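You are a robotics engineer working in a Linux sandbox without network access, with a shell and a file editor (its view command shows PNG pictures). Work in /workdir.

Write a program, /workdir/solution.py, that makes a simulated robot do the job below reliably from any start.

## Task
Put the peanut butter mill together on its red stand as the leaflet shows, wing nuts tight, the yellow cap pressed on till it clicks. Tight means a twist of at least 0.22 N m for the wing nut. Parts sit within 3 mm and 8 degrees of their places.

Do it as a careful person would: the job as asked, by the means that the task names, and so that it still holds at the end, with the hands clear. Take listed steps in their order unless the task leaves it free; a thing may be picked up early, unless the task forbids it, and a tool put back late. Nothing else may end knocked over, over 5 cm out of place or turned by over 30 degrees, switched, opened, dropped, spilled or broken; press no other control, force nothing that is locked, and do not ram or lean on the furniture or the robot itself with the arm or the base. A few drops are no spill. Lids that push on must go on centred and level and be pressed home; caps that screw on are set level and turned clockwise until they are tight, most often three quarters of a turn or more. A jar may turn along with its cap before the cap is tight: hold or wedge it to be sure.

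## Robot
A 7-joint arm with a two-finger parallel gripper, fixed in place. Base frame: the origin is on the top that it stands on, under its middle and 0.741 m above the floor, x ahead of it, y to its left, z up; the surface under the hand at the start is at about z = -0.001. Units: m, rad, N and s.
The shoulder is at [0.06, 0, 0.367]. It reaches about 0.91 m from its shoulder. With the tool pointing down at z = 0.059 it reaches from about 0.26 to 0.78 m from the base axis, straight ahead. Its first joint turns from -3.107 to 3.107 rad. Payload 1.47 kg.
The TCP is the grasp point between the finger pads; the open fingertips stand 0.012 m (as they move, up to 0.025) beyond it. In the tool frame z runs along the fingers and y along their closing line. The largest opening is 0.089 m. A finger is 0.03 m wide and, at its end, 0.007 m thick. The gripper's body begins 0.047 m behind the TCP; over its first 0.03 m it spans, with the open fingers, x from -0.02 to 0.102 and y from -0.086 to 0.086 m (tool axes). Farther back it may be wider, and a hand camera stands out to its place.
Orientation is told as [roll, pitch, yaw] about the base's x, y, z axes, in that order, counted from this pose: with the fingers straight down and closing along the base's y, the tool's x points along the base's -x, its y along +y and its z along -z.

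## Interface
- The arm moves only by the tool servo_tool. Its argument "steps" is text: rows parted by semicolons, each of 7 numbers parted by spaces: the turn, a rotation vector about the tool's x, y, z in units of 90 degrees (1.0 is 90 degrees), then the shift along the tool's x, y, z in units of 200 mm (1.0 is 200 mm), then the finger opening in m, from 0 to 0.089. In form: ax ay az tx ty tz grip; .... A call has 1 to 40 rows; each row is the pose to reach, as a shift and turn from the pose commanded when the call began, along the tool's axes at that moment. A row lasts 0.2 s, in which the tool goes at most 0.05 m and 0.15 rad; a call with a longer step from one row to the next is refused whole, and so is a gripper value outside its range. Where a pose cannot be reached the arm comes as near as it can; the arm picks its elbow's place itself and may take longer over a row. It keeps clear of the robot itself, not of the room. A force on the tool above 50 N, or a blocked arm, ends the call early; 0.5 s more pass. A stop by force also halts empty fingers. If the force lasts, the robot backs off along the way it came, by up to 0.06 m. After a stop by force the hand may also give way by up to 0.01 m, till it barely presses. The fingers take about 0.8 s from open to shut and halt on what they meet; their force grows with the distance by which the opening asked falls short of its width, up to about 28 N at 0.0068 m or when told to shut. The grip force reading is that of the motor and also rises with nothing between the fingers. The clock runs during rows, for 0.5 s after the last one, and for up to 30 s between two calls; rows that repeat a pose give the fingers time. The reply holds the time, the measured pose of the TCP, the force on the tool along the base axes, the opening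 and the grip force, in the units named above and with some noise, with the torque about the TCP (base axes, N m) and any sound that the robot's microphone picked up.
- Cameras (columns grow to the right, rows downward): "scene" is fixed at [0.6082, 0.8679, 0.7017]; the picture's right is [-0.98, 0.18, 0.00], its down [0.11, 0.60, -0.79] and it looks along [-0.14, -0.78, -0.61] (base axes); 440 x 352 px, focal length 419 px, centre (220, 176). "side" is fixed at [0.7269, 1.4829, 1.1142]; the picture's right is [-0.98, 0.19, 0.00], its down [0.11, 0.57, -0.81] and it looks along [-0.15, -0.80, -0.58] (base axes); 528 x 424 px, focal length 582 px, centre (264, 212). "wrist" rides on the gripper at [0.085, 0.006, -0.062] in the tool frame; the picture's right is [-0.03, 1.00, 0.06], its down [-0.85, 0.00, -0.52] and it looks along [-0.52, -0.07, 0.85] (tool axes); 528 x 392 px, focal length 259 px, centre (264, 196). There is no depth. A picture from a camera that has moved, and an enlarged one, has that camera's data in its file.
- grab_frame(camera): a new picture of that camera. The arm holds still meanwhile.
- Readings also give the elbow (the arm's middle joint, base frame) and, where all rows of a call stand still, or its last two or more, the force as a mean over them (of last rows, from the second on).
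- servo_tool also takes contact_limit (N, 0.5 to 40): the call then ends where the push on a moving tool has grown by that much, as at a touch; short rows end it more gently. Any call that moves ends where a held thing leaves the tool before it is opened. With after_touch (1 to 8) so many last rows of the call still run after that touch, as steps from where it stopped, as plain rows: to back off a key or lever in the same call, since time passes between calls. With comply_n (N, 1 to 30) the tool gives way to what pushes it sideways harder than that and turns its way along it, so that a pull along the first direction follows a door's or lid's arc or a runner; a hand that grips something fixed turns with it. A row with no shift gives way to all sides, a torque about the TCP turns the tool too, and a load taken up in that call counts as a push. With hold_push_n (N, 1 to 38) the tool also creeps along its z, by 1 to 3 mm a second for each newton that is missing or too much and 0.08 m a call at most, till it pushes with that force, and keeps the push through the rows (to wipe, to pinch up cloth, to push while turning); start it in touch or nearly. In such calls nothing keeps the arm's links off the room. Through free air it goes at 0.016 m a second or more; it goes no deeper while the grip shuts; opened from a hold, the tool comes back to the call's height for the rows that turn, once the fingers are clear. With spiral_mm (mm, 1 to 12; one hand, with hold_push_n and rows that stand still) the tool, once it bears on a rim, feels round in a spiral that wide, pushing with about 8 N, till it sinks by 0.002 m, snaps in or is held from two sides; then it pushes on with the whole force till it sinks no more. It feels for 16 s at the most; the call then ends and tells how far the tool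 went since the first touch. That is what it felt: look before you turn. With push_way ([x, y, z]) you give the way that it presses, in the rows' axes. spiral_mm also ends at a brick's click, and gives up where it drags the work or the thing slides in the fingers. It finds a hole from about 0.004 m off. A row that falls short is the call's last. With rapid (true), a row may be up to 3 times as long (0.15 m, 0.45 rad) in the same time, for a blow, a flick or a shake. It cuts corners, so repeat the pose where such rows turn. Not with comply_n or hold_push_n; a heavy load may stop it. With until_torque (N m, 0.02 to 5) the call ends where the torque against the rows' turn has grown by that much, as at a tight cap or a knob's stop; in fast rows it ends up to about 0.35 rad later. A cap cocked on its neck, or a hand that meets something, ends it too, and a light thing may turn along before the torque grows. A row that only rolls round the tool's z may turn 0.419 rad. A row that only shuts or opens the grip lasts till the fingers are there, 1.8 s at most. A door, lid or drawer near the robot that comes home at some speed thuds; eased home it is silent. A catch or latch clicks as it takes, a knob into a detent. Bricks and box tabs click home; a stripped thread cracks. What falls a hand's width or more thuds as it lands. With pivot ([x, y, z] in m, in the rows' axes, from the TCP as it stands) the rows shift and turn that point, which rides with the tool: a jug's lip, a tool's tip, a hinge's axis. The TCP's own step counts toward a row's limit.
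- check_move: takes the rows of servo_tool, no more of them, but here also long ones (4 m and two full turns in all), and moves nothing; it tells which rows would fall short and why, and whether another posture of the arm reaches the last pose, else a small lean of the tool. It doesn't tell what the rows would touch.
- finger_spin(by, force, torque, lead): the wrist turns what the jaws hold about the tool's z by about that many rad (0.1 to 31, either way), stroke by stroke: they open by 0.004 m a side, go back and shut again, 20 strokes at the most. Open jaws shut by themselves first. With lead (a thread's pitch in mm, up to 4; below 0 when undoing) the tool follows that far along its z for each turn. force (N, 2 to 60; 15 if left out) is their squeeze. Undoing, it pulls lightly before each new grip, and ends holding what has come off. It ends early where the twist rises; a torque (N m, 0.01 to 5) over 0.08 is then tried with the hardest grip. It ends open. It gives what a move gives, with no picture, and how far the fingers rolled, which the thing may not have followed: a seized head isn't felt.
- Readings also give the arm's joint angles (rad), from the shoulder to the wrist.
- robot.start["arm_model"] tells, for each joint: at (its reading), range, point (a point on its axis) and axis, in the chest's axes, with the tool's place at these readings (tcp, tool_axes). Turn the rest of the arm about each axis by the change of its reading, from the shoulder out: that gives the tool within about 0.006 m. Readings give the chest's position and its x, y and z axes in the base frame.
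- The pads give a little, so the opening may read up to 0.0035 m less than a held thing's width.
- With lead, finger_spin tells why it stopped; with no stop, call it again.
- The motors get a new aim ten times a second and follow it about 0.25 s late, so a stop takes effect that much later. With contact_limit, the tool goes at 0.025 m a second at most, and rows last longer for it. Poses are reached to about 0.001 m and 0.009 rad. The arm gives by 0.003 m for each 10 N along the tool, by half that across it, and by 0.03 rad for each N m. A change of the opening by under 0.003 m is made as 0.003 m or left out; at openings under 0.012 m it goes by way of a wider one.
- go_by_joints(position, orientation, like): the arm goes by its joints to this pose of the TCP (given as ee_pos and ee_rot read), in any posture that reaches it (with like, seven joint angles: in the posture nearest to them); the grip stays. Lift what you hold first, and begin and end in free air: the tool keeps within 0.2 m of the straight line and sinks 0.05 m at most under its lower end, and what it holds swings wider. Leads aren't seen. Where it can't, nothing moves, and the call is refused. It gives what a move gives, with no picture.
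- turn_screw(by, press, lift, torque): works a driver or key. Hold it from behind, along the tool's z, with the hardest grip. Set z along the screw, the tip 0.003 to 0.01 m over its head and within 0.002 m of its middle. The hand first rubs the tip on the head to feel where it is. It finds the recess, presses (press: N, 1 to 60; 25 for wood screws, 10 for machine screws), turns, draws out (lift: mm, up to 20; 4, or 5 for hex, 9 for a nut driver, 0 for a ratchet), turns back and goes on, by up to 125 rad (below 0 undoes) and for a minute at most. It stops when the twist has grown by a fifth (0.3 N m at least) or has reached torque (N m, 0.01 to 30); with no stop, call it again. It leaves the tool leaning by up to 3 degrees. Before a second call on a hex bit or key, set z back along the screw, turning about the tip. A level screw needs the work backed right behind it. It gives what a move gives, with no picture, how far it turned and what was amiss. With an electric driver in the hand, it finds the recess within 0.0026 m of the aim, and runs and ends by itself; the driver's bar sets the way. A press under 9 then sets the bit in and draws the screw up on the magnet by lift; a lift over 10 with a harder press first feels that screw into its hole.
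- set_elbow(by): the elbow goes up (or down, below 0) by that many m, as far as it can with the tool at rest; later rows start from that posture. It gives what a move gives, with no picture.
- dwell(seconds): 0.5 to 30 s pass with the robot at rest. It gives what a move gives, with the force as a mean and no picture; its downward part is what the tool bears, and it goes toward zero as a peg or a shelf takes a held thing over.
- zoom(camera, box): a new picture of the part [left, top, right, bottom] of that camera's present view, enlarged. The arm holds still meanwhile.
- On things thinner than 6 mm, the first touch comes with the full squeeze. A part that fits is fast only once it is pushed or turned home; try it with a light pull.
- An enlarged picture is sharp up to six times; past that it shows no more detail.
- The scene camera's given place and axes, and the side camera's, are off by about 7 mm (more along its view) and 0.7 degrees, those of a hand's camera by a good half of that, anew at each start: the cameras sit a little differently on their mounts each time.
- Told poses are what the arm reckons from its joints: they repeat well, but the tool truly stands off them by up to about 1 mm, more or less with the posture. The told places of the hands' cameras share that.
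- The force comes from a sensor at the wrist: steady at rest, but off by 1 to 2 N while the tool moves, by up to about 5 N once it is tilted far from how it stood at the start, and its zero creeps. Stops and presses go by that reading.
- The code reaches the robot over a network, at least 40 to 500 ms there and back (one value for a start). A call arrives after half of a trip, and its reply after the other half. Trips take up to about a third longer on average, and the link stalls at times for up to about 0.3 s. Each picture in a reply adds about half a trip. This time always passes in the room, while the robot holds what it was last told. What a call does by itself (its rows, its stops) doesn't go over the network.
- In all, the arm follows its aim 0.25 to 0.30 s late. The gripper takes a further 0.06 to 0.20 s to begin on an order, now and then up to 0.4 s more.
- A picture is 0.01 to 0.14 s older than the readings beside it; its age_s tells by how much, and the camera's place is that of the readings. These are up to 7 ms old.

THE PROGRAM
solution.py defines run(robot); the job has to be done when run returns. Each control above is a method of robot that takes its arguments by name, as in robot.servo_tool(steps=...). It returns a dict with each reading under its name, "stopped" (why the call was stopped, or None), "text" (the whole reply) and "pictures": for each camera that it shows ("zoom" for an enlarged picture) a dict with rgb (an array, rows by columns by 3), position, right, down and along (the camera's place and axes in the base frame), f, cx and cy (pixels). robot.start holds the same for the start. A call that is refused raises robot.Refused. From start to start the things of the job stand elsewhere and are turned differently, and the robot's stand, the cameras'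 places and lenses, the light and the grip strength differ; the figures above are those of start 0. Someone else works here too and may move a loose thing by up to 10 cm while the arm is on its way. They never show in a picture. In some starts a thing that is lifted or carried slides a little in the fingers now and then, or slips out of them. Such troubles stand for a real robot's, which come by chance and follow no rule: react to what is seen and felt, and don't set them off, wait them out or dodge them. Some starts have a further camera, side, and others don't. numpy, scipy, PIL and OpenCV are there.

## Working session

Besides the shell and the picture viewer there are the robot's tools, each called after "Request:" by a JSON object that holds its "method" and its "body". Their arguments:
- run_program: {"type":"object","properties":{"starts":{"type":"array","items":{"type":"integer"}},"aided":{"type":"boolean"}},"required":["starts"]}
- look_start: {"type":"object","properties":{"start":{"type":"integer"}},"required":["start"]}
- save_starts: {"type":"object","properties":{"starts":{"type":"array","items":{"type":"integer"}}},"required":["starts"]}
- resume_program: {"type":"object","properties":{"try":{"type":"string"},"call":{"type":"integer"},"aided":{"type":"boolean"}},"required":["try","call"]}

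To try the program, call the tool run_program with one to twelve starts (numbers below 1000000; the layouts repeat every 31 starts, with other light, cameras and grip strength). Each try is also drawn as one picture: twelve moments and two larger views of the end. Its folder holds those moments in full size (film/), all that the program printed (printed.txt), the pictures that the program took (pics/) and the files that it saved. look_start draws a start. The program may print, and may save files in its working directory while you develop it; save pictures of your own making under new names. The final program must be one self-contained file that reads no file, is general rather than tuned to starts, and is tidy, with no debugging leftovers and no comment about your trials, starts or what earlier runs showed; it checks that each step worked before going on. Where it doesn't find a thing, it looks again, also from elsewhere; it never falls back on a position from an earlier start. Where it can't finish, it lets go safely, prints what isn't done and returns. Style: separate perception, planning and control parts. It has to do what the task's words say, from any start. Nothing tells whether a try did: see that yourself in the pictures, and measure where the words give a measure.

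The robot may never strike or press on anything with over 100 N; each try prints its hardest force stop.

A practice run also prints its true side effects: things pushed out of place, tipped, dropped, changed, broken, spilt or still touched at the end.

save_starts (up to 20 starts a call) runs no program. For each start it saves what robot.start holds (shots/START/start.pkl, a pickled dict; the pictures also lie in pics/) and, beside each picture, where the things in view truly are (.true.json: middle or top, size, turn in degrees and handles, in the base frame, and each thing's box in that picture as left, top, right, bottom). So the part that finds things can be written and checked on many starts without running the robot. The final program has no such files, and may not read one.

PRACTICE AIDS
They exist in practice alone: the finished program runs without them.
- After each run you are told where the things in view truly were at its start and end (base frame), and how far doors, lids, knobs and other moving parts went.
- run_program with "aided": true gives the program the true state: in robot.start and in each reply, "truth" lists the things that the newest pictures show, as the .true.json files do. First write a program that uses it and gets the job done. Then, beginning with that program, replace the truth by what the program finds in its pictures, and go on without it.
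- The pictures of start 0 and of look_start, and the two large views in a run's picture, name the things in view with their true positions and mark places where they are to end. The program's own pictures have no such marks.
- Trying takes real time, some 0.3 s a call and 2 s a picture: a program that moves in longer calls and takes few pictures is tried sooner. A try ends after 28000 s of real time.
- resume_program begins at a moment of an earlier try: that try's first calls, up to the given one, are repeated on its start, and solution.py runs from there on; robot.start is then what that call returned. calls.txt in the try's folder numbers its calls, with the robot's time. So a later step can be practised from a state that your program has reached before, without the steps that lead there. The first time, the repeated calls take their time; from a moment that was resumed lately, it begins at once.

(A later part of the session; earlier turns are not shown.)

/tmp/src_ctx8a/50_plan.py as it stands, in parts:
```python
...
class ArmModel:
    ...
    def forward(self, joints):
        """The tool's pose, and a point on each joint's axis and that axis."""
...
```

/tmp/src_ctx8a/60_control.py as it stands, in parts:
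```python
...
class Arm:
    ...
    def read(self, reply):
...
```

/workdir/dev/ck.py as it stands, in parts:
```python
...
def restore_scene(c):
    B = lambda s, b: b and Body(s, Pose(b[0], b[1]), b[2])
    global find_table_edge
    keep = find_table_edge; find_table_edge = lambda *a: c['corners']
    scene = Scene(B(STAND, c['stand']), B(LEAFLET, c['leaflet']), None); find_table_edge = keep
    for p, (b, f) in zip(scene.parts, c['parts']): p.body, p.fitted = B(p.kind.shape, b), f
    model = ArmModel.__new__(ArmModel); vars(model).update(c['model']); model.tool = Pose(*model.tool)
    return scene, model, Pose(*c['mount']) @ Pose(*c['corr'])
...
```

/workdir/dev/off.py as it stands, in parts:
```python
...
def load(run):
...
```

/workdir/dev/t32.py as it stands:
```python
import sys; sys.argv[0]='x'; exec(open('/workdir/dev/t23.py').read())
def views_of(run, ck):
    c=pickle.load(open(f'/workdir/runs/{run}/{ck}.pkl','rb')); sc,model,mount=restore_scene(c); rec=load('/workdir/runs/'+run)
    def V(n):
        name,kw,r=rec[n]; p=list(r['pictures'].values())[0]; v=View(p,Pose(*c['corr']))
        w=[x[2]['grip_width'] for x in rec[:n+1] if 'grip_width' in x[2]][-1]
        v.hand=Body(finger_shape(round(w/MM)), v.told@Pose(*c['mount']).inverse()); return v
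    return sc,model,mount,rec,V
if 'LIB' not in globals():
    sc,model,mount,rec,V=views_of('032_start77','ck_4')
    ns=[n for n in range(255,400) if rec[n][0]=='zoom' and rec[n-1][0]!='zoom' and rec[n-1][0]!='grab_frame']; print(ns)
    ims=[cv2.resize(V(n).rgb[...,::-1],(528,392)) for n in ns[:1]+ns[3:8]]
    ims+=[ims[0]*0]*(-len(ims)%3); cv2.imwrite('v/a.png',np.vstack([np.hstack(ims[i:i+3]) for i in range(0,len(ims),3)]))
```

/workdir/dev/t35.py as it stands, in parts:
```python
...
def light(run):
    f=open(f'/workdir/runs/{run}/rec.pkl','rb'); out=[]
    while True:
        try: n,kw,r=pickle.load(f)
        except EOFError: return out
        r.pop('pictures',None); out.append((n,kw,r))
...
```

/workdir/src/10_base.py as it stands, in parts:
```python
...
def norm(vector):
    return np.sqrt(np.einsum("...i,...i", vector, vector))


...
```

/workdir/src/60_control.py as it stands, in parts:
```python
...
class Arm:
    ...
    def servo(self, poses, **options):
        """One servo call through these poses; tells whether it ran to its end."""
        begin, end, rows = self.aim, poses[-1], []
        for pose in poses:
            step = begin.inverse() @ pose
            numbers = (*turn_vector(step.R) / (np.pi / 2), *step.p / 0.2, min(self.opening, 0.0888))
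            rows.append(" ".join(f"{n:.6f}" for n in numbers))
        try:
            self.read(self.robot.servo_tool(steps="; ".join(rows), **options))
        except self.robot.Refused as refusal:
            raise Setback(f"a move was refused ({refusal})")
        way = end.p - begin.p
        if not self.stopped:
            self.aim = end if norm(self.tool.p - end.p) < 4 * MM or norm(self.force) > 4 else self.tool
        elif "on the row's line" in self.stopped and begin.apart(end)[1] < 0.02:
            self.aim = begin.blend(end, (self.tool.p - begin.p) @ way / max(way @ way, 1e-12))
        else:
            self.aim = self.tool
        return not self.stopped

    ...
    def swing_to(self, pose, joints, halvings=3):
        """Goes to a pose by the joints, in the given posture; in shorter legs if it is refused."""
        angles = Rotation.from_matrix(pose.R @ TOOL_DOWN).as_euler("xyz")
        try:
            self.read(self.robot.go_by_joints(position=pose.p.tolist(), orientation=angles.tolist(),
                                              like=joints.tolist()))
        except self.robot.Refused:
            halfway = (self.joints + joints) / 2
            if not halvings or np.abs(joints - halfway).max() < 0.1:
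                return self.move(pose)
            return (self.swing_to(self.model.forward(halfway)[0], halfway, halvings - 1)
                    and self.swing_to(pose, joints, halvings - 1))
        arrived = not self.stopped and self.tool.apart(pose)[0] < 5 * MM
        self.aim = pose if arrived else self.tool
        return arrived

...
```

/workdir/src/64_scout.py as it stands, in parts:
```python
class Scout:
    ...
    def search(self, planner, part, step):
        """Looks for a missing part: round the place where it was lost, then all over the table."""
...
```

```bash
cd /workdir && cat src/52_grasp.py
```

```text
@dataclass(frozen=True)
class Step:
    """A step of the leaflet, in the stand's axes (mm).

    The part goes down at x. Its foot passes the ledges, heights at which it may catch
    on the mill, and ends at the height seat.
    """
    kind: Kind
    ledges: tuple
    seat: float
    x: float = 0.0

    @property
    def entry(self):
        return self.ledges[0]

    @property
    def rise(self):
        """The length (m) of its way down."""
        return (self.entry - self.seat) * MM


SPINDLE_TOP, HEX_TOP, STUD_TOP = 207.4, 191.2, 136.0
STUDS = (-STUD_X, STUD_X)
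STEPS = (Step(BUSH, (BOWL_FLOOR,), 44.3),
         Step(RING, (75,), 75),
         Step(SPINDLE, (83, 75), 47),
         Step(PLATE, (SPINDLE_TOP, HEX_TOP), 88),
         Step(WORM, (SPINDLE_TOP, HEX_TOP), 109.2),
         *(Step(SPACER, (STUD_TOP,), 80, x) for x in STUDS),
         Step(UPPER, (SPINDLE_TOP, STUD_TOP), 97.9),
         *(Step(SPRING, (STUD_TOP,), 106.8, x) for x in STUDS),
         *(Step(NUT, (STUD_TOP,), 131.2, x) for x in STUDS),
         Step(HOPPER, (SPINDLE_TOP, 123.3), 112.3),
         Step(CRANK, (SPINDLE_TOP, HEX_TOP), 175.2),
         Step(CAP, (SPINDLE_TOP,), 198.8))

PAD_SPOTS = np.array(list(itertools.product(np.arange(-14, 14.5, 2), [0], -np.arange(2, 32, 0.4)))) * MM


@dataclass(frozen=True)
class Grip:
    """A way to take a part (mm): the pads lie on two lines along its axis, from low to top.

    The lines are centred on x, in the part's axes, but for aside. The camera's side faces
    any of the yaws, and the lines lie by any of the offsets off the pads' middle. The pads
    stay above floor. With a lean outside leans, the grip only serves to move the part about
    on the table. A rough grip takes the part as a lump, whichever way it lies, and may turn it.
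    """
    width: float
    low: float
    top: float
    floor: float = None
    x: float = 0.0
    aside: float = 0.0
    yaws: tuple = tuple(circle(24))
    offsets: tuple = (0, 8, -8)
    leans: tuple = (-0.25, 0.85)
    rough: bool = False
    cost: float = 0.0

    def holds(self, body, axes, ground_z):
        """For each offset that holds firmly enough: the tool's best pose with these axes, and its cost."""
        across = unit(-axes[:, 1] @ body.pose.R * [1, 1, 0])
        middle = self.x * X + self.aside * across
        lines = np.array([[body.point(*(middle + side * across + z * Z))
                           for z in self.top + spaced(6, 1) * (self.low - self.top)]
                          for side in (-self.width / 2, self.width / 2)])
        lines[..., 2] = np.maximum(lines[..., 2], ground_z + 3.55 * MM)
        tips = lines[:, 0].mean(0) - PAD_SPOTS @ axes.T
        corners = tips[:, None] + PAD_HALF * np.outer((-1, 1), axes[:, 0])
        clear = (corners[..., 2] > ground_z + (1.5 + abs(axes[2, 1]) * (self.width / 2 + 12)) * MM).all(1)
        if axes[:, 2] @ body.pose.R[:, 2] < -0.3:
            clear &= (body.pose.local(corners)[..., 2] > (self.floor or self.low) * body.scale * MM).all(1)
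        on_pads = (lines - tips[:, None, None]) @ axes
        inside = np.minimum(PAD_HALF - np.abs(on_pads[..., 0]), -on_pads[..., 2])
        firmness = np.clip(inside / (3 * MM), 0, 1).mean(2).min(1) * clear
        merit = firmness + 2 * PAD_SPOTS[:, 2] + 20 * np.minimum(inside, 6 * MM).mean((1, 2))
        choices = {(merit - 8 * np.abs(on_pads[..., 0].mean((1, 2)) - offset * MM)).argmax(): offset
                   for offset in self.offsets[::-1]}
        for best, offset in choices.items():
            if firmness[best] > 0.15:
                yield (Pose(tips[best] - fingertip(self.width * body.scale * MM) * axes[:, 2], axes),
                       self.cost + 2 * (1 - firmness[best]) + 0.06 * abs(offset))


ACROSS, NO_LEAN = (np.pi / 2, -np.pi / 2), (9, 9)
GRIPS = {
    BUSH: [Grip(32, 23.4, 30.7), Grip(32, 21.7, 30.7, floor=2, leans=NO_LEAN), Grip(20, 1, 8, leans=NO_LEAN)],
    RING: [Grip(32, 1.5, 8)],
    SPINDLE: [Grip(12, 105, 130, floor=95, yaws=tuple(circle(6) + HEX / 2), leans=(-0.5, 1.2)),
              Grip(12, 70, 90, floor=60, yaws=ACROSS, leans=(0.6, 1.3), cost=1.5)],
    PLATE: [Grip(28, 10.5, 21.2)],
    WORM: [Grip(21, 46, 66, floor=42), Grip(33, 12, 34, floor=4, leans=NO_LEAN, cost=2.0)],
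    SPACER: [Grip(18, 6, 17.9, floor=2.5)],
    UPPER: [Grip(52, 11, 25.4)],
    SPRING: [Grip(15.7, 3, 15.7, floor=2)],
    NUT: [Grip(38, 12.6, 20.3, floor=-12, yaws=ACROSS, leans=(-1.4, 1.6)),
          Grip(17, 3, 10.8, floor=1.5, yaws=(0, np.pi), cost=1.0)],
    HOPPER: [*(Grip(5.3, 48.5, 59, aside=side * 47.35, offsets=(0,)) for side in (-1, 1)),
             Grip(42.6, 0.5, 1.5, offsets=(0, 12, -12), leans=NO_LEAN)],
    CRANK: [Grip(14.6, 1.5, 7, x=38, yaws=(np.pi,)), Grip(25, 8.5, 20, cost=1.0),
            Grip(23.6, 25, 52, floor=10, x=103, leans=NO_LEAN, cost=2.0)],
    CAP: [Grip(22.9, 3, 13)],
}
ENDWAYS = Grip(21.6, 0, 0, leans=NO_LEAN, rough=True)
LEANS = (0, 0.2, -0.2, 0.4, -0.4, 0.55, -0.55, 0.67, 0.8, 0.95, 1.1)
ROLLS = (0, 0.35, -0.35, 0.7, -0.7, 1.05, -1.05)


def lump_grips(body):
    """Rough grips from all sides; the narrower the better."""
    skin, yaws = (body.skin - body.ground) / body.scale / MM, circle(24)
    across, height = skin @ towards(yaws + np.pi / 2).T, skin[:, 2].max()
    widths = np.ptp(across, axis=0)
    for yaw, width, edge in zip(yaws, widths, across.max(0)):
        yield Grip(width, 0.3 * height, 0.6 * height, floor=1.5, aside=edge - width / 2, yaws=(yaw,), offsets=(0,),
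                   leans=NO_LEAN, rough=True, cost=3 * width / widths.min() - 2)


def is_askew(part):
    """Whether it is a wing nut that lies with one wing on the table; a grip on its wings would flip it."""
    return part.kind is NUT and abs(part.body.pose.R[2, 0]) > 0.14


def holds(part):
    """The ways to hold a resting part: cost, grip and tool pose.

    The closing line is level, or else rolled about the axis of a round part that lies on its side.
    """
    ground, pose = part.body.ground, part.body.pose
    grips = [] if is_askew(part) else GRIPS[part.kind]
    if part.kind is NUT or part.body.radius < SMALL and pose.tilt > 0.3:
        grips = [*grips, *lump_grips(part.body)]
    for grip in grips:
        body = part.body.at(Pose(ground)) if grip.rough else part.body
        rolls = ROLLS if abs(body.pose.R[2, 2]) < 0.95 and grip.yaws == Grip.yaws else (0,)
        for yaw, lean in itertools.product(grip.yaws, LEANS):
            level, axis = leaning(body.pose.yaw + yaw, lean), body.pose.R[:, 2]
            for roll in rolls if abs(level[:, 1] @ axis) < 0.1 else ():
                for tool, cost in grip.holds(body, turn(axis * roll) @ level, ground[2]):
                    yield cost + 1.5 * abs(roll), grip, tool


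def resting_lean(part, tool):
    """The lean with which a hold keeps the part's posture, once its closing line is rolled level."""
    closing = tool.R[:, 1]
    level = unit(np.cross(Z, part.body.pose.R[:, 2])) if abs(closing[2]) > 0.1 else closing
    return lean_of(between(closing, level * np.sign(level @ closing)) @ tool.R)


@dataclass
class Access:
    """The tool's poses from a grasp up into free air, and the opening that there is room for."""
    path: list
    opening: float
    cost: float


@dataclass
class Transfer:
    """How a part is taken, and put where the goal is."""
    grip: Grip
    source: Access
    target: Access
    goal: Body
    cost: float


ROOMY = 6 * MM
SPARES = (16, 7)


def tightness(gap):
    """The cost of a gap that is less than roomy."""
    return 1.5 * (1 - gap / ROOMY) ** 2


def cheapest(options):
    return min(filter(None, options), key=lambda option: option.cost, default=None)


class Planner:
    """Chooses grasps and places for the parts of a scene."""

    def __init__(self, model, scene, camera):
        self.model, self.scene, self.camera = model, scene, camera
        self.bare = Room([scene.stand], scene.table_z, camera)

    def room(self, *but):
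        return Room(self.scene.bodies(*but) + [self.scene.wall], self.scene.table_z, self.camera)

    def strain(self, tool):
        """A cost for how far the wrist leans and turns."""
        twist = wrap(heading(tool.R[:, 0]) - self.model.bearing(tool.p))
        return 0.6 * abs(tool.R[2, 0]) - 0.2 * tool.R[2, 0] + 0.02 * twist ** 2

    def access(self, room, tool, openings, rises, body=None):
        """The best way to the tool's pose, or None; on its way back it first goes up by any of the rises.

        The body is what it is to grasp there.
        """
        joints = self.model.solve(tool) if room.for_hand(tool, openings[-1], 1 * MM) > 0.8 * MM else None
        if joints is None or room.for_arm(self.model.forward(joints)[1]) < 0.01:
            return None
        back, itself, found = -tool.R[:, 2], body and Room([body], -np.inf, self.camera), []
        if body and itself.for_hand(tool, openings[-1] - 4 * MM, 1 * MM) < 0:
            return None
        around = towards(heading(tool.R[:, 1]) + circle(8))
        least = tightness(room.for_hand(tool, openings[-1], ROOMY))
        ways = (0.06 * Z, 0.02 * Z + 0.08 * back, 0.09 * unit(back * [1, 1, 0.15]),
                *(0.06 * Z + 0.03 * around[::2]), *(0.03 * Z + 0.05 * around))
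        for rank, (rise, way) in enumerate(itertools.product(rises, ways)):
            path, cost = [tool, tool.shifted(rise * Z), tool.shifted(rise * Z + way)], 0.2 * np.sqrt(rank)
            if found and cheapest(found).cost < cost + least or room.for_hand(path[-1], openings[-1], 0.013) < 0.012:
                continue
            if body and any(room.for_points(body.skin[::3] + rise * Z + share * way, 4 * MM) < 3 * MM
                            for share in spaced(8, 1)):
                continue
            postures = [joints, self.model.settle(path[1], joints), self.model.solve(path[2])]
            if any(q is None or np.abs(q - joints).max() > 1.0 for q in postures):
                continue
            cost += 0.5 * max(self.model.awkwardness(q) for q in postures)
            poses = [tool] + [a.blend(b, share) for a, b in zip(path, path[1:])
                              for share in spaced(norm(b.p - a.p), 0.014)]
            for narrower, opening in enumerate(openings):
                gap = min(room.for_hand(pose, opening, ROOMY) for pose in poses)
                if gap > 1.2 * MM and not (body and any(itself.for_hand(pose, opening, 1 * MM) < 0.5 * MM
                                                        for pose in poses)):
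                    found.append(Access(path, opening, cost + 0.4 * narrower + tightness(gap)))
                    if gap > 5 * MM:
                        return cheapest(found)
        return cheapest(found)

    def transfer(self, part, options, rise=0.016, spares=SPARES):
        """A good transfer among the options (cost, grip, tool pose that takes, tool pose that lets go), or None.

        To let go, the fingers open by any of the spares (mm) and then go up by rise.
        """
        room, lifts = self.room(part), self.lifts(part)
        known, best = {}, None

        def access(body, tool, grip, margins, rises):
            key = (np.round(np.r_[tool.p, tool.R.ravel()] * 1e4).astype(int).tobytes(), grip.width, margins, rises)
            if key not in known:
                openings = np.minimum((grip.width * body.scale + np.array(margins)) * MM, FULL_OPENING)
                known[key] = self.access(room, tool, openings, rises, body)
            return known[key]

        def is_better(cost):
            return not best or cost < best.cost - 0.1 - 0.004 * len(known)

        options = [(cost + self.strain(tool) + self.strain(end), grip, tool, end) for cost, grip, tool, end in options]
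        for cost, grip, tool, end in sorted(options, key=lambda option: option[0]):
            source = is_better(cost) and access(part.body, tool, grip, SPARES, lifts)
            if source and is_better(cost + source.cost):
                goal = part.body.at(end @ tool.inverse() @ part.body.pose)
                if target := access(goal, end, grip, spares, (rise,)):
                    best = cheapest([best, Transfer(grip, source, target, goal, cost + source.cost + target.cost)])
        return best

    def lifts(self, part):
        """By how much a part may rise before it moves aside: enough to come off what it is threaded on."""
        stand, foot = self.scene.stand, part.body.pose.p
        for step in STEPS:
            mouth = stand.point(step.x, 0, step.entry)
            if step.kind is part.kind and norm((mouth - foot)[:2]) < 0.015:
                return (max(mouth[2] - foot[2], 0) + 0.01,)
        return (0.045,) if part.kind is SPINDLE and part.body.pose.tilt < 0.3 else (0.01, 0.003, 0.022)

    def seat(self, step):
        """The step's part as it sits in the end."""
        stand, spindle = self.scene.stand, self.scene.of_kind(SPINDLE)[0].body
        yaw = stand.pose.yaw
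        if step.kind in (PLATE, WORM, CRANK):
            yaw += wrap(spindle.pose.yaw - yaw, HEX)
        return Body(step.kind.shape, Pose(stand.point(step.x, 0, step.seat), turn(Z * yaw)), stand.scale)

    def to_seat(self, part, step):
        """A transfer that takes the part straight to its seat, or None."""
        seat, options = self.seat(step), []
        count = round(2 * np.pi / step.kind.period) if step.kind.period and step.kind is not NUT else 24
        goals = [seat.pose.turned(Z * yaw) for yaw in circle(count)]
        for cost, grip, tool in holds(part) if part.body.pose.tilt < 1.8 else ():
            hold = part.body.pose.inverse() @ tool
            if grip.leans[0] <= lean_of(hold.R) <= grip.leans[1]:
                options += [(cost, grip, tool, goal @ hold) for goal in goals]
        return self.transfer(part, options, step.rise * seat.scale + 0.016, SPARES[1:])

    def free_spots(self, part):
        """Roomy places on the table within easy reach, the best first."""
        scene = self.scene
        chart = Chart(scene.stand.pose.p, 0.45, 0.015)
        places = chart.points(np.dstack(np.meshgrid(*[np.arange(chart.count)] * 2)))
        things = np.vstack([body.skin[::4, :2] for body in scene.bodies(part)])
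        sides = unit(np.roll(scene.corners, -1, 0) - scene.corners)
        inward = np.cross(Z, sides) * np.sign(np.cross(sides[0], sides[1])[2])
        inside = ((places[..., None, :] - scene.corners) * inward).sum(-1).min(-1)
        merit = (np.minimum(cKDTree(things).query(places[..., :2])[0], 0.13)
                 - 0.2 * np.abs(self.model.span(places) - 0.47) - 0.05 * norm(places - part.body.middle))
        usable = ((inside > 0.12) & (np.abs(self.model.span(places) - 0.47) < 0.17)
                  & (scene.wall.pose.local(places)[..., 1] < -0.08))
        return list(itertools.islice(chart.peaks(np.where(usable, merit, -1), 0.08, -0.5), 3))

    def releases(self, part, hold, lean, spot):
        """Options that end a hold with that lean, as low over a spot as the part and the hand can go."""
        cost, grip, tool = hold
        grasp = part.body.pose.inverse() @ tool
        if -0.95 < lean < 1.58:
            rotation = leaning(self.model.bearing(spot), lean) @ grasp.R.T
            end = part.kind.resting(spot, rotation, part.body.scale).pose @ grasp
            drop = max(0.0, 1.4 * MM - self.bare.over_table(end, grip.width * part.body.scale * MM).min())
            for yaw in circle(12) if drop < 8 * MM else ():
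                yield cost + 100 * drop, grip, tool, end.shifted(drop * Z).turned(Z * yaw, spot)

    def righting(self, part, ways, spot):
        """A transfer that tips the part into a more upright posture, or near enough to fall into it."""
        tilts = {round(Pose(R=posture).tilt, 3) for posture in part.kind.postures}
        tilts, options = [tilt for tilt in tilts if tilt < part.body.pose.tilt - 0.3], []
        for (cost, grip, tool), tilt, short, side in itertools.product(ways, tilts, (0, 0.2, 0.42), (1, -1)):
            if not grip.rough:
                lean = wrap(lean_of(part.body.pose.R.T @ tool.R) + side * (tilt + short))
                options += self.releases(part, (cost + 0.6 * tilt + 2 * short, grip, tool), lean, spot)
        return self.transfer(part, options)

    def tipping(self, part, ways, spot):
        """A transfer that stands a wing nut on the end of its lower wing, from where it tips on to its foot."""
        if not is_askew(part):
            return None
        wings = part.body.pose.R[:, 0]
        axes = leaning(heading(wings * wings[2]), -0.04)
        tool = Pose(part.body.ground + 1.5 * MM * Z - fingertip(ENDWAYS.width * MM) * axes[:, 2], axes)
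        return self.transfer(part, self.releases(part, (0, ENDWAYS, tool), 1.16, spot), spares=(70,))

    def moving(self, part, ways, spot):
        """A transfer that keeps the part's posture; if it lies, its top ends pointing away from the robot."""
        axis, outward = part.body.pose.R[:, 2], towards(self.model.bearing(spot))
        options = [option for hold in ways for option in self.releases(part, hold, resting_lean(part, hold[2]), spot)]
        return self.transfer(part, [(cost, grip, tool, end) for cost, grip, tool, end in options
                                    if outward @ end.R @ tool.R.T @ axis > 0.9 * norm(axis[:2]) - 0.2])

    def to_table(self, part):
        """A transfer that leaves the part more upright, or else where it is easier to take; or None."""
        ways = list(holds(part))
        plans = (plan(part, ways, spot) for plan, spot in itertools.product(
            (self.tipping, self.righting, self.moving), self.free_spots(part)))
        return next(filter(None, plans), None)

    def aside(self, part, plan):
        """The transfer of a held part, changed to end on a free spot or else where it began."""
        room, tool = self.room(part), plan.source.path[0]
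        leans = [lean_of(part.body.pose.R.T @ tool.R)] * (not plan.grip.rough) + [resting_lean(part, tool)]
        for lean, spot in itertools.product(leans, self.free_spots(part) if part.kind is not SPINDLE else ()):
            for end in sorted((end for *_, end in self.releases(part, (0, plan.grip, tool), lean, spot)), key=self.strain):
                goal = part.body.at(end @ tool.inverse() @ part.body.pose)
                if access := self.access(room, end, [plan.target.opening], [0.016], goal):
                    return replace(plan, target=access, goal=goal)
        return replace(plan, target=plan.source, goal=part.body)

    def neighbours(self, part):
        """The loose parts that may be in the hand's way to this one, the nearest first."""
        gaps = {other: norm(other.body.skin - part.body.middle).min() for other in self.scene.parts
                if other.body and not other.fitted and other is not part and other.kind not in (BLOCK, SPINDLE)}
        return sorted((other for other in gaps if gaps[other] < 0.1), key=gaps.get)

    def from_above(self, part, tips, yaws):
        """The best way for shut, upright fingers to that point on a fitted part, or None."""
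        room = self.room(part)
        ways = [self.access(room, Pose(tips + fingertip(0) * Z, leaning(yaw)), [0.0], [0.008]) for yaw in yaws]
        return cheapest(way and replace(way, cost=way.cost + self.strain(way.path[0])) for way in ways)
```

```bash
cd /workdir && cat dev/t35.py; cat dev/e13.py; cat dev/e18.py; cat dev/o.sh dev/w.sh; ls runs | tail -30
```

```text
LIB=1; exec(open('/workdir/dev/t32.py').read())
def light(run):
    f=open(f'/workdir/runs/{run}/rec.pkl','rb'); out=[]
    while True:
        try: n,kw,r=pickle.load(f)
        except EOFError: return out
        r.pop('pictures',None); out.append((n,kw,r))
if 'LIB2' not in globals():
  for run in ('033_start85','030_start72'):
    sc,model,mount=restore_scene(pickle.load(open(f'runs/{run}/ck_0.pkl','rb'))); rec=light(run)
    L=open(f'runs/{run}/out.txt').read().splitlines(); ns=sorted({int(re.search(r'\[(\d+)\]',b).group(1)) for a,b in zip(L,L[1:]) if 'REFUSED' in a and '[' in b})
    for n in ns:
        q=np.array(rec[n][2]['joint angles']); tool,P,_=model.forward(q); cam=(tool@mount).p; line=np.linspace(P[3],P[5],30)
        print(run,n,rec[n][0][:5],q,'cam-fore %.0f'%(norm(line-cam).min()/MM),mm(P[3]),mm(P[5]),(rec[n][2]['stopped'] or '')[:60])
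def spy(robot, job):
    import builtins
    global print
    print = lambda *a, **k: builtins.print(*a, **k) if 'file' in k else (P('PRINT', *a), builtins.print(f'[{robot.n}]', *a))
    def wrap_(cls, name, after=None, before=None):
        f = getattr(cls, name) if cls else globals()[name]
        def g(*a, **k):
            s = before(*a, **k) if before else None
            r = f(*a, **k)
            if after:
                try: after(r, s, *a, **k)
                except Exception: P('SPYERR', traceback.format_exc()[-300:])
            return r
        setattr(cls, name, g) if cls else globals().__setitem__(name, g)
    def ck(name):
        pickle.dump(dumps(job.scene, job.arm, job.eye, call=robot.n, k=name), open(f'ck_{name}.pkl', 'wb'))
    def b_do(s, step):
        k = STEPS.index(step); P('=====', k, step.kind.name, 'call', robot.n)
        if not os.path.exists(f'ck_{k}.pkl'): robot.dwell(seconds=0.5); ck(k)
    wrap_(Job, 'do', before=b_do)
    def a_refit(r, b0, s, part, view, **k):
        b = part.body or b0; P('refit', r, pdiff(b0.pose, b.pose), np.round(support(b, [view], s.bodies(part)), 2), true_of(robot, part.kind, b.middle))
        if not r: shot(robot, 'refit', [b], view)
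    wrap_(Scene, 'refit', a_refit, lambda s, part, view, **k: part.body)
    def desc(t):
        f = lambda a: 'l%.2f y%d c%.1f' % (np.arctan2(a.path[0].R[2, 0], -a.path[0].R[2, 2]), np.degrees(wrap(heading(a.path[0].R[:, 1]) + np.pi / 2 - job.arm.model.bearing(a.path[0].p))), a.cost)
        return f'[{f(t.source)} > {f(t.target)} ={t.cost:.1f}] w{t.grip.width}'
    wrap_(Hand, 'take', before=lambda s, part, plan: P('take', desc(plan)))
    def a_held(r, _, body, view, others, *more):
        b = r or body; P('inhand', bool(r), pdiff(body.pose, b.pose, level_axes(view.hand.pose)), np.round(support(b, [view], others), 2), true_of(robot, job.hand.part.kind, b.middle)); shot(robot, 'held', [b], view, others)
        pickle.dump((robot.n, job.hand.part.kind.name, body.pose.p, body.pose.R, body.scale), open('held.pkl', 'ab'))
    wrap_(None, 'locate_held', a_held)
    def a_host(r, _, host, view, others):
        b = host.at(host.pose.shifted(r)); P('host', mm(r @ level_axes(view.hand.pose)), np.round(support(b, [view], others), 2)); shot(robot, 'host', [b], view, others)
    wrap_(None, 'locate_host', a_host)
    wrap_(Fitter, 'lower', lambda r, _, s, step, seat: P('gap', mm(r), mm(s.hand.held.pose.p - seat.p)[:2], true_of(robot, s.hand.part.kind, s.hand.held.middle)))
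    def a_seated(r, _, s, part, seat, views):
        b = part.body or seat; P('seated', part.fitted, pdiff(seat.pose, b.pose), np.round(support(b, views, s.bodies(part)), 2), true_of(robot, part.kind, seat.middle)); shot(robot, 'after', [b], views[0], s.bodies(part))
    wrap_(Scene, 'spot_seated', a_seated)
    def report(*a, **k):
        for p in job.scene.parts if hasattr(job, 'scene') else ():
            if not p.body: P('MISSING', p.kind.name)
    def a_search(r, _, s, planner, part, *more): P('found', mm(part.body.middle), np.degrees(part.body.pose.tilt), true_of(robot, part.kind, part.body.middle)); report()
    wrap_(Scout, 'search', a_search, lambda *a: P('SEARCH'))
    wrap_(Job, 'prepare', lambda *a: (report(), P('scale', job.scene.scale, 'stand', mm(job.scene.stand.pose.p), np.degrees(job.scene.stand.pose.yaw))))
def main(robot):
    global Job
    if 'CK' in globals():
        job = Job.__new__(Job); job.scene, job.arm, job.eye = restore(robot, CK); job.scout = Scout(job.arm, job.eye); job.chosen = {}; job.hand = None
        job.scout.survey = lambda: job.scene
        keep = Job.persist; Job.persist = lambda s, action, *a: bool(a) and STEPS.index(a[0]) < CK['k'] or keep(s, action, *a)
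    else: job = Job(robot)
    spy(robot, job); cls = Job; Job = lambda robot: job
    try: final_run(robot)
    finally:
        pickle.dump(dumps(job.scene, job.arm, job.eye, call=robot.n), open('ck_end.pkl', 'wb'))
# fault injection: every part is let fall once, at the end of its first lift
_spy = spy
def spy(robot, job):
    _spy(robot, job)
    seen = set(); real = Hand.take
    def take(s, part, plan):
        real(s, part, plan)
        if id(part.kind) not in seen:
            seen.add(id(part.kind)); P('INJECT drop')
            s.arm.grip(s.arm.width + 6 * MM); s.arm.grip(0); s.check(True)
    Hand.take = take
#!/bin/bash
# o.sh run [width]: compact log
grep -v '\] zoom\|\] grab' /workdir/runs/$1*/out.txt | sed 's/the force on the tool changed by as much as was asked.*/TOUCH/; s/np.float64(\([-0-9]*\.[0-9]\{1,2\}\)[0-9]*)/\1/g; s/  */ /g; s/\[ /[/g' | cut -c1-${2:-220}
#!/bin/bash
# w.sh run a b [width]: log between calls a and b
/workdir/dev/o.sh $1 ${4:-180} | awk -v a=$2 -v b=$3 '/^ \[[0-9]+\]/{n=substr($1,2)+0} n>=a&&n<=b' | sed "s/{'contact_limit': \([0-9.]*\)}/cl\1/; s/ M \[[^]]*\]//; s/; the commanded.*//"
025_start67
025_start79
025_start92
026_start53
027_start53
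028_start62
028_start63
028_start65
028_start66
028_start67
028_start92
029_start53
030_start64
030_start68
030_start69
030_start70
030_start71
030_start72
031_start73
031_start74
032_start75
032_start76
032_start77
032_start78
032_start80
032_start81
033_start82
033_start83
033_start84
033_start85
```

```bash
cd /workdir && cat dev/t32.py; cat dev/harness.py; cat dev/ck.py
```

```text
import sys; sys.argv[0]='x'; exec(open('/workdir/dev/t23.py').read())
def views_of(run, ck):
    c=pickle.load(open(f'/workdir/runs/{run}/{ck}.pkl','rb')); sc,model,mount=restore_scene(c); rec=load('/workdir/runs/'+run)
    def V(n):
        name,kw,r=rec[n]; p=list(r['pictures'].values())[0]; v=View(p,Pose(*c['corr']))
        w=[x[2]['grip_width'] for x in rec[:n+1] if 'grip_width' in x[2]][-1]
        v.hand=Body(finger_shape(round(w/MM)), v.told@Pose(*c['mount']).inverse()); return v
    return sc,model,mount,rec,V
if 'LIB' not in globals():
    sc,model,mount,rec,V=views_of('032_start77','ck_4')
    ns=[n for n in range(255,400) if rec[n][0]=='zoom' and rec[n-1][0]!='zoom' and rec[n-1][0]!='grab_frame']; print(ns)
    ims=[cv2.resize(V(n).rgb[...,::-1],(528,392)) for n in ns[:1]+ns[3:8]]
    ims+=[ims[0]*0]*(-len(ims)%3); cv2.imwrite('v/a.png',np.vstack([np.hstack(ims[i:i+3]) for i in range(0,len(ims),3)]))
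# ---------------------------------------------------------------- dev harness
import pickle, time, traceback, sys, os
np.set_printoptions(precision=2, suppress=True, linewidth=220)
OUT = None
def P(*a):
    print(*a, file=OUT, flush=True)
def mm(v): return np.round(np.asarray(v) * 1000, 1)
class Recorder:
    def __init__(s, robot):
        global OUT
        OUT = open('out.txt', 'w')
        s.robot = robot; s.start = robot.start; s.Refused = robot.Refused; s.n = 0
        s.file = open('rec.pkl', 'wb'); s.keep('start', {}, robot.start); s.truth = robot.start.get('truth'); s.t0 = time.time(); s.time = 0
    def keep(s, name, kw, r):
        if isinstance(r, dict):
            r = dict(r); r['pictures'] = {k: {**p, 'rgb': cv2.imencode('.png', p['rgb'])[1]} for k, p in (r.get('pictures') or {}).items()}
        pickle.dump((name, kw, r), s.file); s.file.flush()
    def __getattr__(s, name):
        def call(**kw):
            s.n += 1
            try: r = getattr(s.robot, name)(**kw)
            except s.Refused as e:
                s.n -= 1; P(f'  REFUSED', name, str(e)[:200]); raise
            s.keep(name, kw, r); s.last = r
            if r.get('truth') is not None: s.truth = r['truth']
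            opts = {k: v for k, v in kw.items() if k not in ('steps', 'position', 'orientation', 'like', 'box', 'camera')}
            if 'ee_pos' in r and name not in ('zoom', 'grab_frame'):
                s.time = r['time_s']
                extra = [l for l in r['text'].splitlines() if l.strip() and not l.startswith(('time_s', 'ee_', 'ft_', 'moment', 'grip_w', 'grasp_f', 'joint a', 'elbow', 'chest', 'mean force', 'truth', 'joints allow', 'stops so far'))]
                P(f'  [{s.n}] {name[:5]} t{r["time_s"]:.0f}', opts or '', mm(r['ee_pos']), 'F', np.round(r['ft_force'], 1), 'M', np.round(r['moment'], 2), 'w', mm(r['grip_width']), r['grasp_force'], ' | '.join(extra)[:420])
            else: P(f'  [{s.n}] {name}', r['text'][:200].replace('\n', ' ') if name == 'check_move' else '')
            return r
        return call
def run(robot):
    r = Recorder(robot)
    try: main(r)
    except Exception: P(traceback.format_exc()); print(traceback.format_exc()[-600:])
    print('calls', r.n, 'real', round(time.time() - r.t0), 'cpu', round(time.process_time()), 'sim', r.time)
import base64, zlib
def dumps(scene, arm, eye, **extra):
    B = lambda b: b and (b.pose.p, b.pose.R, b.scale)
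    return dict(stand=B(scene.stand), leaflet=B(scene.fixed[1]), corners=scene.corners, parts=[(B(p.body), p.fitted) for p in scene.parts],
                corr=(eye.correction.p, eye.correction.R), mount=(eye.told_mount.p, eye.told_mount.R), lens=(eye.lens.f, eye.lens.centre, eye.lens.size),
                aim=(arm.aim.p, arm.aim.R), opening=arm.opening, model={k: (v.p, v.R) if isinstance(v, Pose) else v for k, v in vars(arm.model).items()}, **extra)
def checkpoint(robot, name, scene, arm, eye, **extra):
    robot.dwell(seconds=0.5)
    pickle.dump(dumps(scene, arm, eye, call=robot.n, **extra), open(f'ck_{name}.pkl', 'wb')); P('CK', name, robot.n)
def restore_scene(c):
    B = lambda s, b: b and Body(s, Pose(b[0], b[1]), b[2])
    global find_table_edge
    keep = find_table_edge; find_table_edge = lambda *a: c['corners']
    scene = Scene(B(STAND, c['stand']), B(LEAFLET, c['leaflet']), None); find_table_edge = keep
    for p, (b, f) in zip(scene.parts, c['parts']): p.body, p.fitted = B(p.kind.shape, b), f
    model = ArmModel.__new__(ArmModel); vars(model).update(c['model']); model.tool = Pose(*model.tool)
    return scene, model, Pose(*c['mount']) @ Pose(*c['corr'])
def restore(robot, c):
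    scene, model, _ = restore_scene(c)
    arm = Arm.__new__(Arm); arm.robot, arm.model, arm.opening, arm.aim = robot, model, c['opening'], Pose(*c['aim']); arm.has_clicked = False; arm.read(robot.start)
    eye = Eye.__new__(Eye); eye.robot, eye.arm, eye.told_mount, eye.correction = robot, arm, Pose(*c['mount']), Pose(*c['corr'])
    eye.lens = View.__new__(View); eye.lens.f, eye.lens.centre, eye.lens.size = c['lens']
    robot.n = c['call']
    return scene, arm, eye
NAMES = {'brass bush':BUSH,'white thrust ring':RING,'mill spindle':SPINDLE,'toothed grinding plate':PLATE,'feed worm':WORM,'red upper plate':UPPER,'black spacer':SPACER,'blue spring':SPRING,'steel hopper':HOPPER,'mill crank':CRANK,'wing nut':NUT,'yellow end cap':CAP,'spindle block':BLOCK}
def true_of(robot, kind, near):
    tt = [t for t in robot.truth or () if NAMES.get(t['name']) is kind]
    if not tt: return None
    t = min(tt, key=lambda t: norm(t['centre'] - near))
    return f"d{mm(t['centre'] - near)} yaw {t['yaw']} tilt {t['tilt']}"
def draw(bodies,v,zoom=2,crop=True,others=(),size=500,pad=10):
    im=cv2.resize(v.rgb[...,::-1],None,fx=zoom,fy=zoom,interpolation=cv2.INTER_CUBIC); allp=[]
    for b in bodies:
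        l=outline(b,v,[o for o in [*bodies,*others] if o is not b]); Q=(l.pixels+.5)*zoom-.5; allp.append((v.project(b.skin)+.5)*zoom)
        for p in Q: cv2.circle(im,tuple(int(x) for x in np.round(p*16)),12,(0,255,0),-1,cv2.LINE_AA,4)
    if crop:
        Q=np.vstack(allp); c=(Q.min(0)+Q.max(0))/2; h=min(2000,(Q.max(0)-Q.min(0)).max()/2+pad)
        im=cv2.resize(cv2.getRectSubPix(im,(int(2*h),int(2*h)),tuple(map(float,np.clip(c,0,np.array(im.shape[1::-1])-1)))),(size,size))
    return im

def shot(robot, name, bodies, view, others=()):
    cv2.imwrite(f'o_{robot.n:04d}_{name.replace(" ", "_")}.jpg', draw(bodies, view, 1, False, others))
def pdiff(a, b, axes=np.eye(3)): return f'{mm((b.p - a.p) @ axes)} {np.round(np.degrees(turn_vector(b.R @ a.R.T) @ axes), 1)}'
```

```bash
cd /workdir && cat > dev/t36.py <<'EOF'
LIB2=1; exec(open('/workdir/dev/t35.py').read())
import glob
rows=[]
for d in sorted(glob.glob('runs/02[89]*')+glob.glob('runs/03*')):
    run=os.path.basename(d)
    if not os.path.exists(f'{d}/ck_0.pkl'): continue
    sc,model,mount=restore_scene(pickle.load(open(f'{d}/ck_0.pkl','rb'))); rec=light(run)
    L=open(f'{d}/out.txt').read().splitlines()
    ref={int(re.search(r'\[(\d+)\]',b).group(1)):a for a,b in zip(L,L[1:]) if 'REFUSED' in a and re.search(r'^  \[(\d+)\]',b)}
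    for n,(name,kw,r) in enumerate(rec):
        if 'joint angles' in r and name in('go_by_joints','servo_tool'):
            q=np.array(r['joint angles']); tool,Pp,_=model.forward(q)
            rows.append((run,n,name,q,Pp,tool.p,(r['stopped'] or ''),ref.get(n+1,''),ref.get(n,''), 'near the robot' in r['text']))
pickle.dump(rows,open('/tmp/rows.pkl','wb'))
print(len(rows))
import collections
print(collections.Counter(re.sub(r'[-\d.]+','#',r[8])[:170] for r in rows if r[8]))
EOF
python3 dev/t36.py
```

```text
10741
Counter({'  REFUSED go_by_joints it found no way there; nothing moved': 128})
```

```bash
cd /workdir && cat > /tmp/a.py <<'EOF'
import pickle, numpy as np, collections
np.set_printoptions(precision=2, suppress=True, linewidth=200)
rows=pickle.load(open('/tmp/rows.pkl','rb'))
last=None
for i,r in enumerate(rows):
    if (r[8] or r[9]) and not (last and last[0]==r[0] and r[1]-last[1]<6 and not r[9]):
        p=rows[i-1]
        print(r[0][:3],r[0][-2:],r[1],r[2][:5],'from',p[3],'to',r[3],'el',np.round(r[4][3]*1000),'tcp',np.round(r[5]*1000),'NEAR' if r[9] else '')
    if r[8] or r[9]: last=r
EOF
python3 /tmp/a.py | cut -c1-200 | sed 's/  */ /g'
```

```text
028 66 446 go_by from [ 0.52 0.26 0.33 2.61 -0.14 -0.11 -0.09] to [ 0.51 0.23 0.33 2.56 -1.32 0.01 1.21] el [152. 70. 641.] tcp [276. 365. 131.] 
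030 64 9 go_by from [-1.5 0.07 -0.1 1.69 0. 1.38 -2.36] to [-0.95 -0.66 -0.15 2.19 -0.01 1.38 -1.36] el [-27. 107. 631.] tcp [ 208. -300. 496.] 
030 64 48 go_by from [-1.25 -0.53 0.08 2.33 -0.31 0.96 0.79] to [-1.25 -0.63 0.15 2.36 -0.28 1.1 0.94] el [ 26. 128. 634.] tcp [ 177. -353. 456.] 
030 69 9 go_by from [-0.07 -0.5 0.02 2.25 0.01 1.4 2.35] to [-0.36 -0.81 0.11 2.42 0.04 1.33 1.83] el [-103. 68. 607.] tcp [345. -67. 442.] 
030 71 278 go_by from [-0.91 -0.4 0.58 2.87 -1.14 0.25 1.83] to [-0.94 -0.46 0.56 2.97 -0.72 0.05 1.25] el [ 30. 88. 650.] tcp [ 388. -142. 216.] 
030 72 292 go_by from [ 0.48 0.25 0.28 2.6 -0.19 -0.1 -0.03] to [ 0.48 0.22 0.28 2.56 -1.33 0.01 1.23] el [153. 65. 642.] tcp [306. 346. 132.] 
031 73 514 go_by from [ 0.53 0.03 -0.08 3.04 0.18 -0.13 -0.16] to [ 0.54 0.03 -0.13 2.72 0.14 0.38 0.13] el [116. 25. 658.] tcp [372. 135. 124.] 
031 74 37 go_by from [ 0.38 -0.8 -0.12 2.52 0.27 0.94 -0.68] to [ 0.04 -0.92 -0.12 2.51 0.36 1.37 -1.22] el [-141. -15. 586.] tcp [324. 64. 448.] 
031 74 659 go_by from [-0.75 -0.37 -0.28 2.98 0.16 -0.04 -0.33] to [-1.08 -0.65 -0.04 3. 0.07 0.42 0.26] el [ -5. 118. 632.] tcp [ 208. -288. 244.] 
032 76 497 go_by from [-0.41 0.17 -0.04 2.91 -1.76 -0.69 0.09] to [-0.28 0.07 -0.03 2.77 -1.16 -0.27 -0.38] el [131. -22. 655.] tcp [444. 13. 157.] 
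032 77 418 go_by from [-2.19 -0.81 -0.23 3.01 0.46 1.11 -2.05] to [-1.8 -0.9 -0.14 2.96 0.4 1.29 -2.18] el [ 97. 194. 590.] tcp [ 98. -196. 267.] 
032 78 355 go_by from [-0.11 -0.19 -0.19 3.03 0.14 -0.09 -0.27] to [-0.08 -0.35 -0.34 3.06 0.56 0.07 -1.04] el [ 6. -13. 660.] tcp [ 343. -129. 167.] 
033 82 9 go_by from [ 0.24 -0.26 0.01 2.04 0. 1.35 2.36] to [-0.12 -0.58 0.1 2.25 0.03 1.27 1.84] el [-54. 18. 641.] tcp [417. 1. 457.] 
033 82 133 go_by from [-0.37 0.08 0.05 2.85 -0.02 0.21 -0.04] to [-0.35 -0.49 -0.1 2.96 0.01 0.68 -0.86] el [-28. 27. 650.] tcp [ 298. -102. 184.] 
033 82 148 go_by from [ 0.22 -0.28 -0.46 2.98 0.09 -0.19 -0.28] to [-0.07 -0.67 -0.35 3.02 0.06 0.48 -0.97] el [-84. -9. 627.] tcp [354. -69. 225.] 
033 82 437 go_by from [-1.08 -0. -0.07 2.34 -0.61 0.26 0.81] to [-1.15 -0.53 0.04 2.69 -0.51 0.51 0.93] el [ 20. 95. 646.] tcp [ 212. -379. 340.] 
033 82 447 servo from [-1.43 -1.11 0.38 3.07 -0.11 0.7 0.84] to [-1.43 -1.11 0.39 3.06 -0.1 0.71 0.84] el [ 45. 242. 540.] tcp [ 119. -283. 304.] 
033 82 714 go_by from [-1.05 -0.01 -0.1 2.35 -0.61 0.25 0.81] to [-1.16 -0.54 0.04 2.71 -0.5 0.49 0.92] el [ 20. 99. 645.] tcp [ 212. -378. 341.] 
033 82 724 servo from [-1.43 -1.11 0.38 3.07 -0.11 0.71 0.84] to [-1.42 -1.11 0.38 3.06 -0.11 0.71 0.84] el [ 43. 242. 540.] tcp [ 119. -283. 305.] 
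033 82 921 go_by from [-1.1 -0. -0.05 2.34 -0.59 0.26 0.79] to [-1.18 -0.53 0.05 2.7 -0.5 0.5 0.92] el [ 22. 97. 646.] tcp [ 211. -379. 340.] 
033 82 931 servo from [-1.43 -1.11 0.38 3.06 -0.11 0.71 0.84] to [-1.42 -1.11 0.39 3.06 -0.11 0.71 0.85] el [ 44. 241. 540.] tcp [ 119. -283. 304.] 
033 82 1128 go_by from [-1.07 -0. -0.09 2.34 -0.61 0.26 0.81] to [-1.17 -0.54 0.05 2.7 -0.49 0.49 0.92] el [ 22. 98. 645.] tcp [ 212. -379. 340.] 
033 82 1138 servo from [-1.42 -1.11 0.36 3.06 -0.13 0.71 0.86] to [-1.41 -1.11 0.37 3.06 -0.13 0.71 0.86] el [ 41. 241. 541.] tcp [ 118. -283. 304.] 
033 84 532 go_by from [-0.8 0.03 -0.06 2.84 -0.56 -0.42 0.24] to [-0.29 -0.1 -0.48 2.78 -0.15 -0.26 -0.14] el [ 69. -28. 663.] tcp [ 410. -301. 252.] 
033 85 316 go_by from [ 1.15 -0.04 0.09 2.52 2.23 0.01 -2.23] to [ 0.86 -0.08 0.41 2.64 1.34 -0.1 -1.22] el [ 60. 32. 663.] tcp [287. 379. 234.] 
033 85 387 go_by from [ 1.46 0.66 -0.21 1.77 -0.52 1.07 2. ] to [ 1.71 0.97 -0.21 1.37 -0.53 1.46 2.25] el [ 33. 270. 490.] tcp [213. 508. 117.] 
033 85 812 go_by from [ 1.79 0.52 -0.23 2.03 -0.59 0.85 2.27] to [ 1.85 0.7 -0.24 1.78 -0.57 1.08 2.32] el [ 9. 223. 558.] tcp [149. 506. 119.] 
033 85 817 servo from [ 1.89 1.06 -0.16 1.29 -0.58 1.57 2.48] to [ 1.88 1.05 -0.16 1.29 -0.58 1.57 2.48] el [-18. 269. 467.] tcp [113. 520. 105.] NEAR
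033 85 838 go_by from [ 1.9 0.37 -0.26 2.2 -0.88 0.59 2.02] to [ 1.93 0.71 -0.28 1.73 -0.73 1.15 2.23] el [ -6. 220. 556.] tcp [154. 535. 157.] 
033 85 843 servo from [ 1.89 1.03 -0.2 1.25 -0.62 1.73 2.46] to [ 1.89 1.03 -0.2 1.25 -0.62 1.73 2.46] el [-17. 268. 472.] tcp [142. 509. 158.] NEAR
033 85 865 go_by from [ 1.91 0.37 -0.27 2.2 -0.88 0.59 2.02] to [ 1.92 0.71 -0.27 1.73 -0.73 1.15 2.23] el [ -5. 220. 557.] tcp [153. 535. 157.] 
033 85 994 go_by from [ 1.32 0.04 0.03 2.35 0.48 0.41 -0.88] to [ 1.37 0.04 0.01 2.46 0.02 0.19 -0.23] el [ 72. 62. 658.] tcp [159. 498. 243.] 
```

```bash
cd /workdir && cat > /tmp/a.py <<'EOF'
import pickle, numpy as np, collections
np.set_printoptions(precision=2, suppress=True, linewidth=200)
rows=pickle.load(open('/tmp/rows.pkl','rb'))
post=np.array([-.09,.165])
d=[np.linalg.norm(np.linspace(r[4][1],r[4][3],9)[:,:2]-post,axis=1).min() for r in rows]
print(rows[0][4]*1000)
for i in np.argsort(d)[:40]:
    r=rows[i]; print(r[0][:3],r[0][-2:],r[1],r[2][:5],round(d[i]*1000),r[3][:4],np.round(r[4][3]*1000),'NEAR' if r[9] else '','ref-next' if r[7] else '', 'ref' if r[8] else '')
EOF
python3 /tmp/a.py | cut -c1-200 | sed 's/  */ /g'
```

```text
[[ 59.9 0.08 366.9 ]
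 [ 59.9 0.08 366.9 ]
 [-14.01 11.31 650.2 ]
 [ 36.09 3.48 663.62]
 [383.05 -50.85 666.18]
 [383.05 -50.85 666.18]
 [458.32 -62.47 569.29]]
030 64 9 go_by 86 [-0.95 -0.66 -0.15 2.19] [-27. 107. 631.] ref-next ref
033 85 393 servo 91 [1.9 1.41 0. 0.92] [-35. 282. 361.] 
033 85 392 servo 91 [1.9 1.36 0. 0.97] [-35. 282. 376.] 
033 85 394 servo 92 [1.89 1.41 0. 0.93] [-35. 282. 362.] 
033 85 1006 servo 92 [ 1.9 1.31 -0.03 1.07] [-34. 281. 392.] 
033 85 1007 servo 92 [ 1.9 1.31 -0.03 1.07] [-34. 281. 392.] 
033 85 1009 servo 92 [ 1.9 1.36 -0.03 1.02] [-35. 282. 377.] 
033 85 1008 servo 92 [ 1.9 1.36 -0.03 1.02] [-35. 282. 377.] 
033 85 390 servo 92 [1.89 1.36 0.01 0.98] [-34. 282. 377.] 
033 85 871 servo 92 [ 1.91 1.23 -0.1 1.04] [-32. 279. 415.] ref
033 85 874 servo 92 [ 1.89 1.36 -0.02 1.03] [-34. 282. 378.] 
033 85 875 servo 93 [ 1.89 1.35 -0.02 1.03] [-33. 283. 379.] 
033 85 872 servo 93 [ 1.89 1.31 -0.02 1.07] [-33. 282. 392.] 
033 85 873 servo 93 [ 1.89 1.31 -0.02 1.07] [-33. 282. 392.] 
033 85 1005 servo 93 [ 1.9 1.23 -0.08 1.04] [-31. 279. 416.] ref
033 85 397 servo 95 [ 1.88 1.28 -0.03 0.94] [-29. 282. 400.] 
033 85 1012 servo 95 [ 1.89 1.23 -0.06 1.03] [-28. 280. 415.] 
033 85 395 servo 96 [ 1.88 1.28 -0.03 0.94] [-28. 282. 400.] 
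033 85 1010 servo 96 [ 1.88 1.23 -0.06 1.04] [-28. 280. 416.] 
033 85 838 go_by 96 [ 1.93 0.71 -0.28 1.73] [ -6. 220. 556.] ref-next ref
033 85 389 servo 96 [ 1.87 1.28 -0.01 0.94] [-27. 283. 400.] ref
033 85 876 servo 96 [ 1.88 1.23 -0.04 1.05] [-27. 280. 417.] 
033 85 878 servo 96 [ 1.88 1.23 -0.04 1.04] [-27. 280. 417.] 
031 74 659 go_by 97 [-1.08 -0.65 -0.04 3. ] [ -5. 118. 632.] ref-next ref
033 85 844 go_by 97 [ 1.92 0.7 -0.25 1.73] [ -5. 219. 558.] ref
033 85 865 go_by 97 [ 1.92 0.71 -0.27 1.73] [ -5. 220. 557.] ref-next ref
033 85 1004 servo 98 [ 1.89 1.13 -0.13 1.14] [-22. 276. 444.] ref-next ref
033 85 816 servo 98 [ 1.89 1.06 -0.16 1.29] [-19. 269. 466.] ref-next ref
030 69 9 go_by 98 [-0.36 -0.81 0.11 2.42] [-103. 68. 607.] ref-next ref
033 85 817 servo 98 [ 1.88 1.05 -0.16 1.29] [-18. 269. 467.] NEAR ref
033 85 869 servo 99 [ 1.89 1.04 -0.2 1.25] [-17. 268. 472.] ref-next ref
033 82 14 servo 99 [-0.37 -1.3 0.01 2.73] [-190. 98. 495.] ref-next ref
033 85 842 servo 99 [ 1.89 1.03 -0.2 1.25] [-17. 267. 473.] ref-next ref
033 85 870 servo 99 [ 1.88 1.13 -0.12 1.15] [-21. 276. 444.] ref-next ref
033 85 1003 servo 99 [ 1.89 1.04 -0.2 1.25] [-17. 268. 472.] ref-next ref
033 85 843 servo 99 [ 1.89 1.03 -0.2 1.25] [-17. 268. 472.] NEAR ref-next ref
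033 85 1002 servo 100 [ 1.88 0.95 -0.21 1.36] [-12. 259. 495.] ref-next ref
033 85 815 servo 101 [ 1.87 0.97 -0.18 1.4 ] [-11. 262. 490.] ref-next ref
033 85 1001 servo 102 [ 1.88 0.87 -0.21 1.48] [ -7. 248. 517.] ref-next ref
033 85 841 servo 102 [ 1.87 0.95 -0.18 1.36] [-10. 260. 495.] ref-next ref
```

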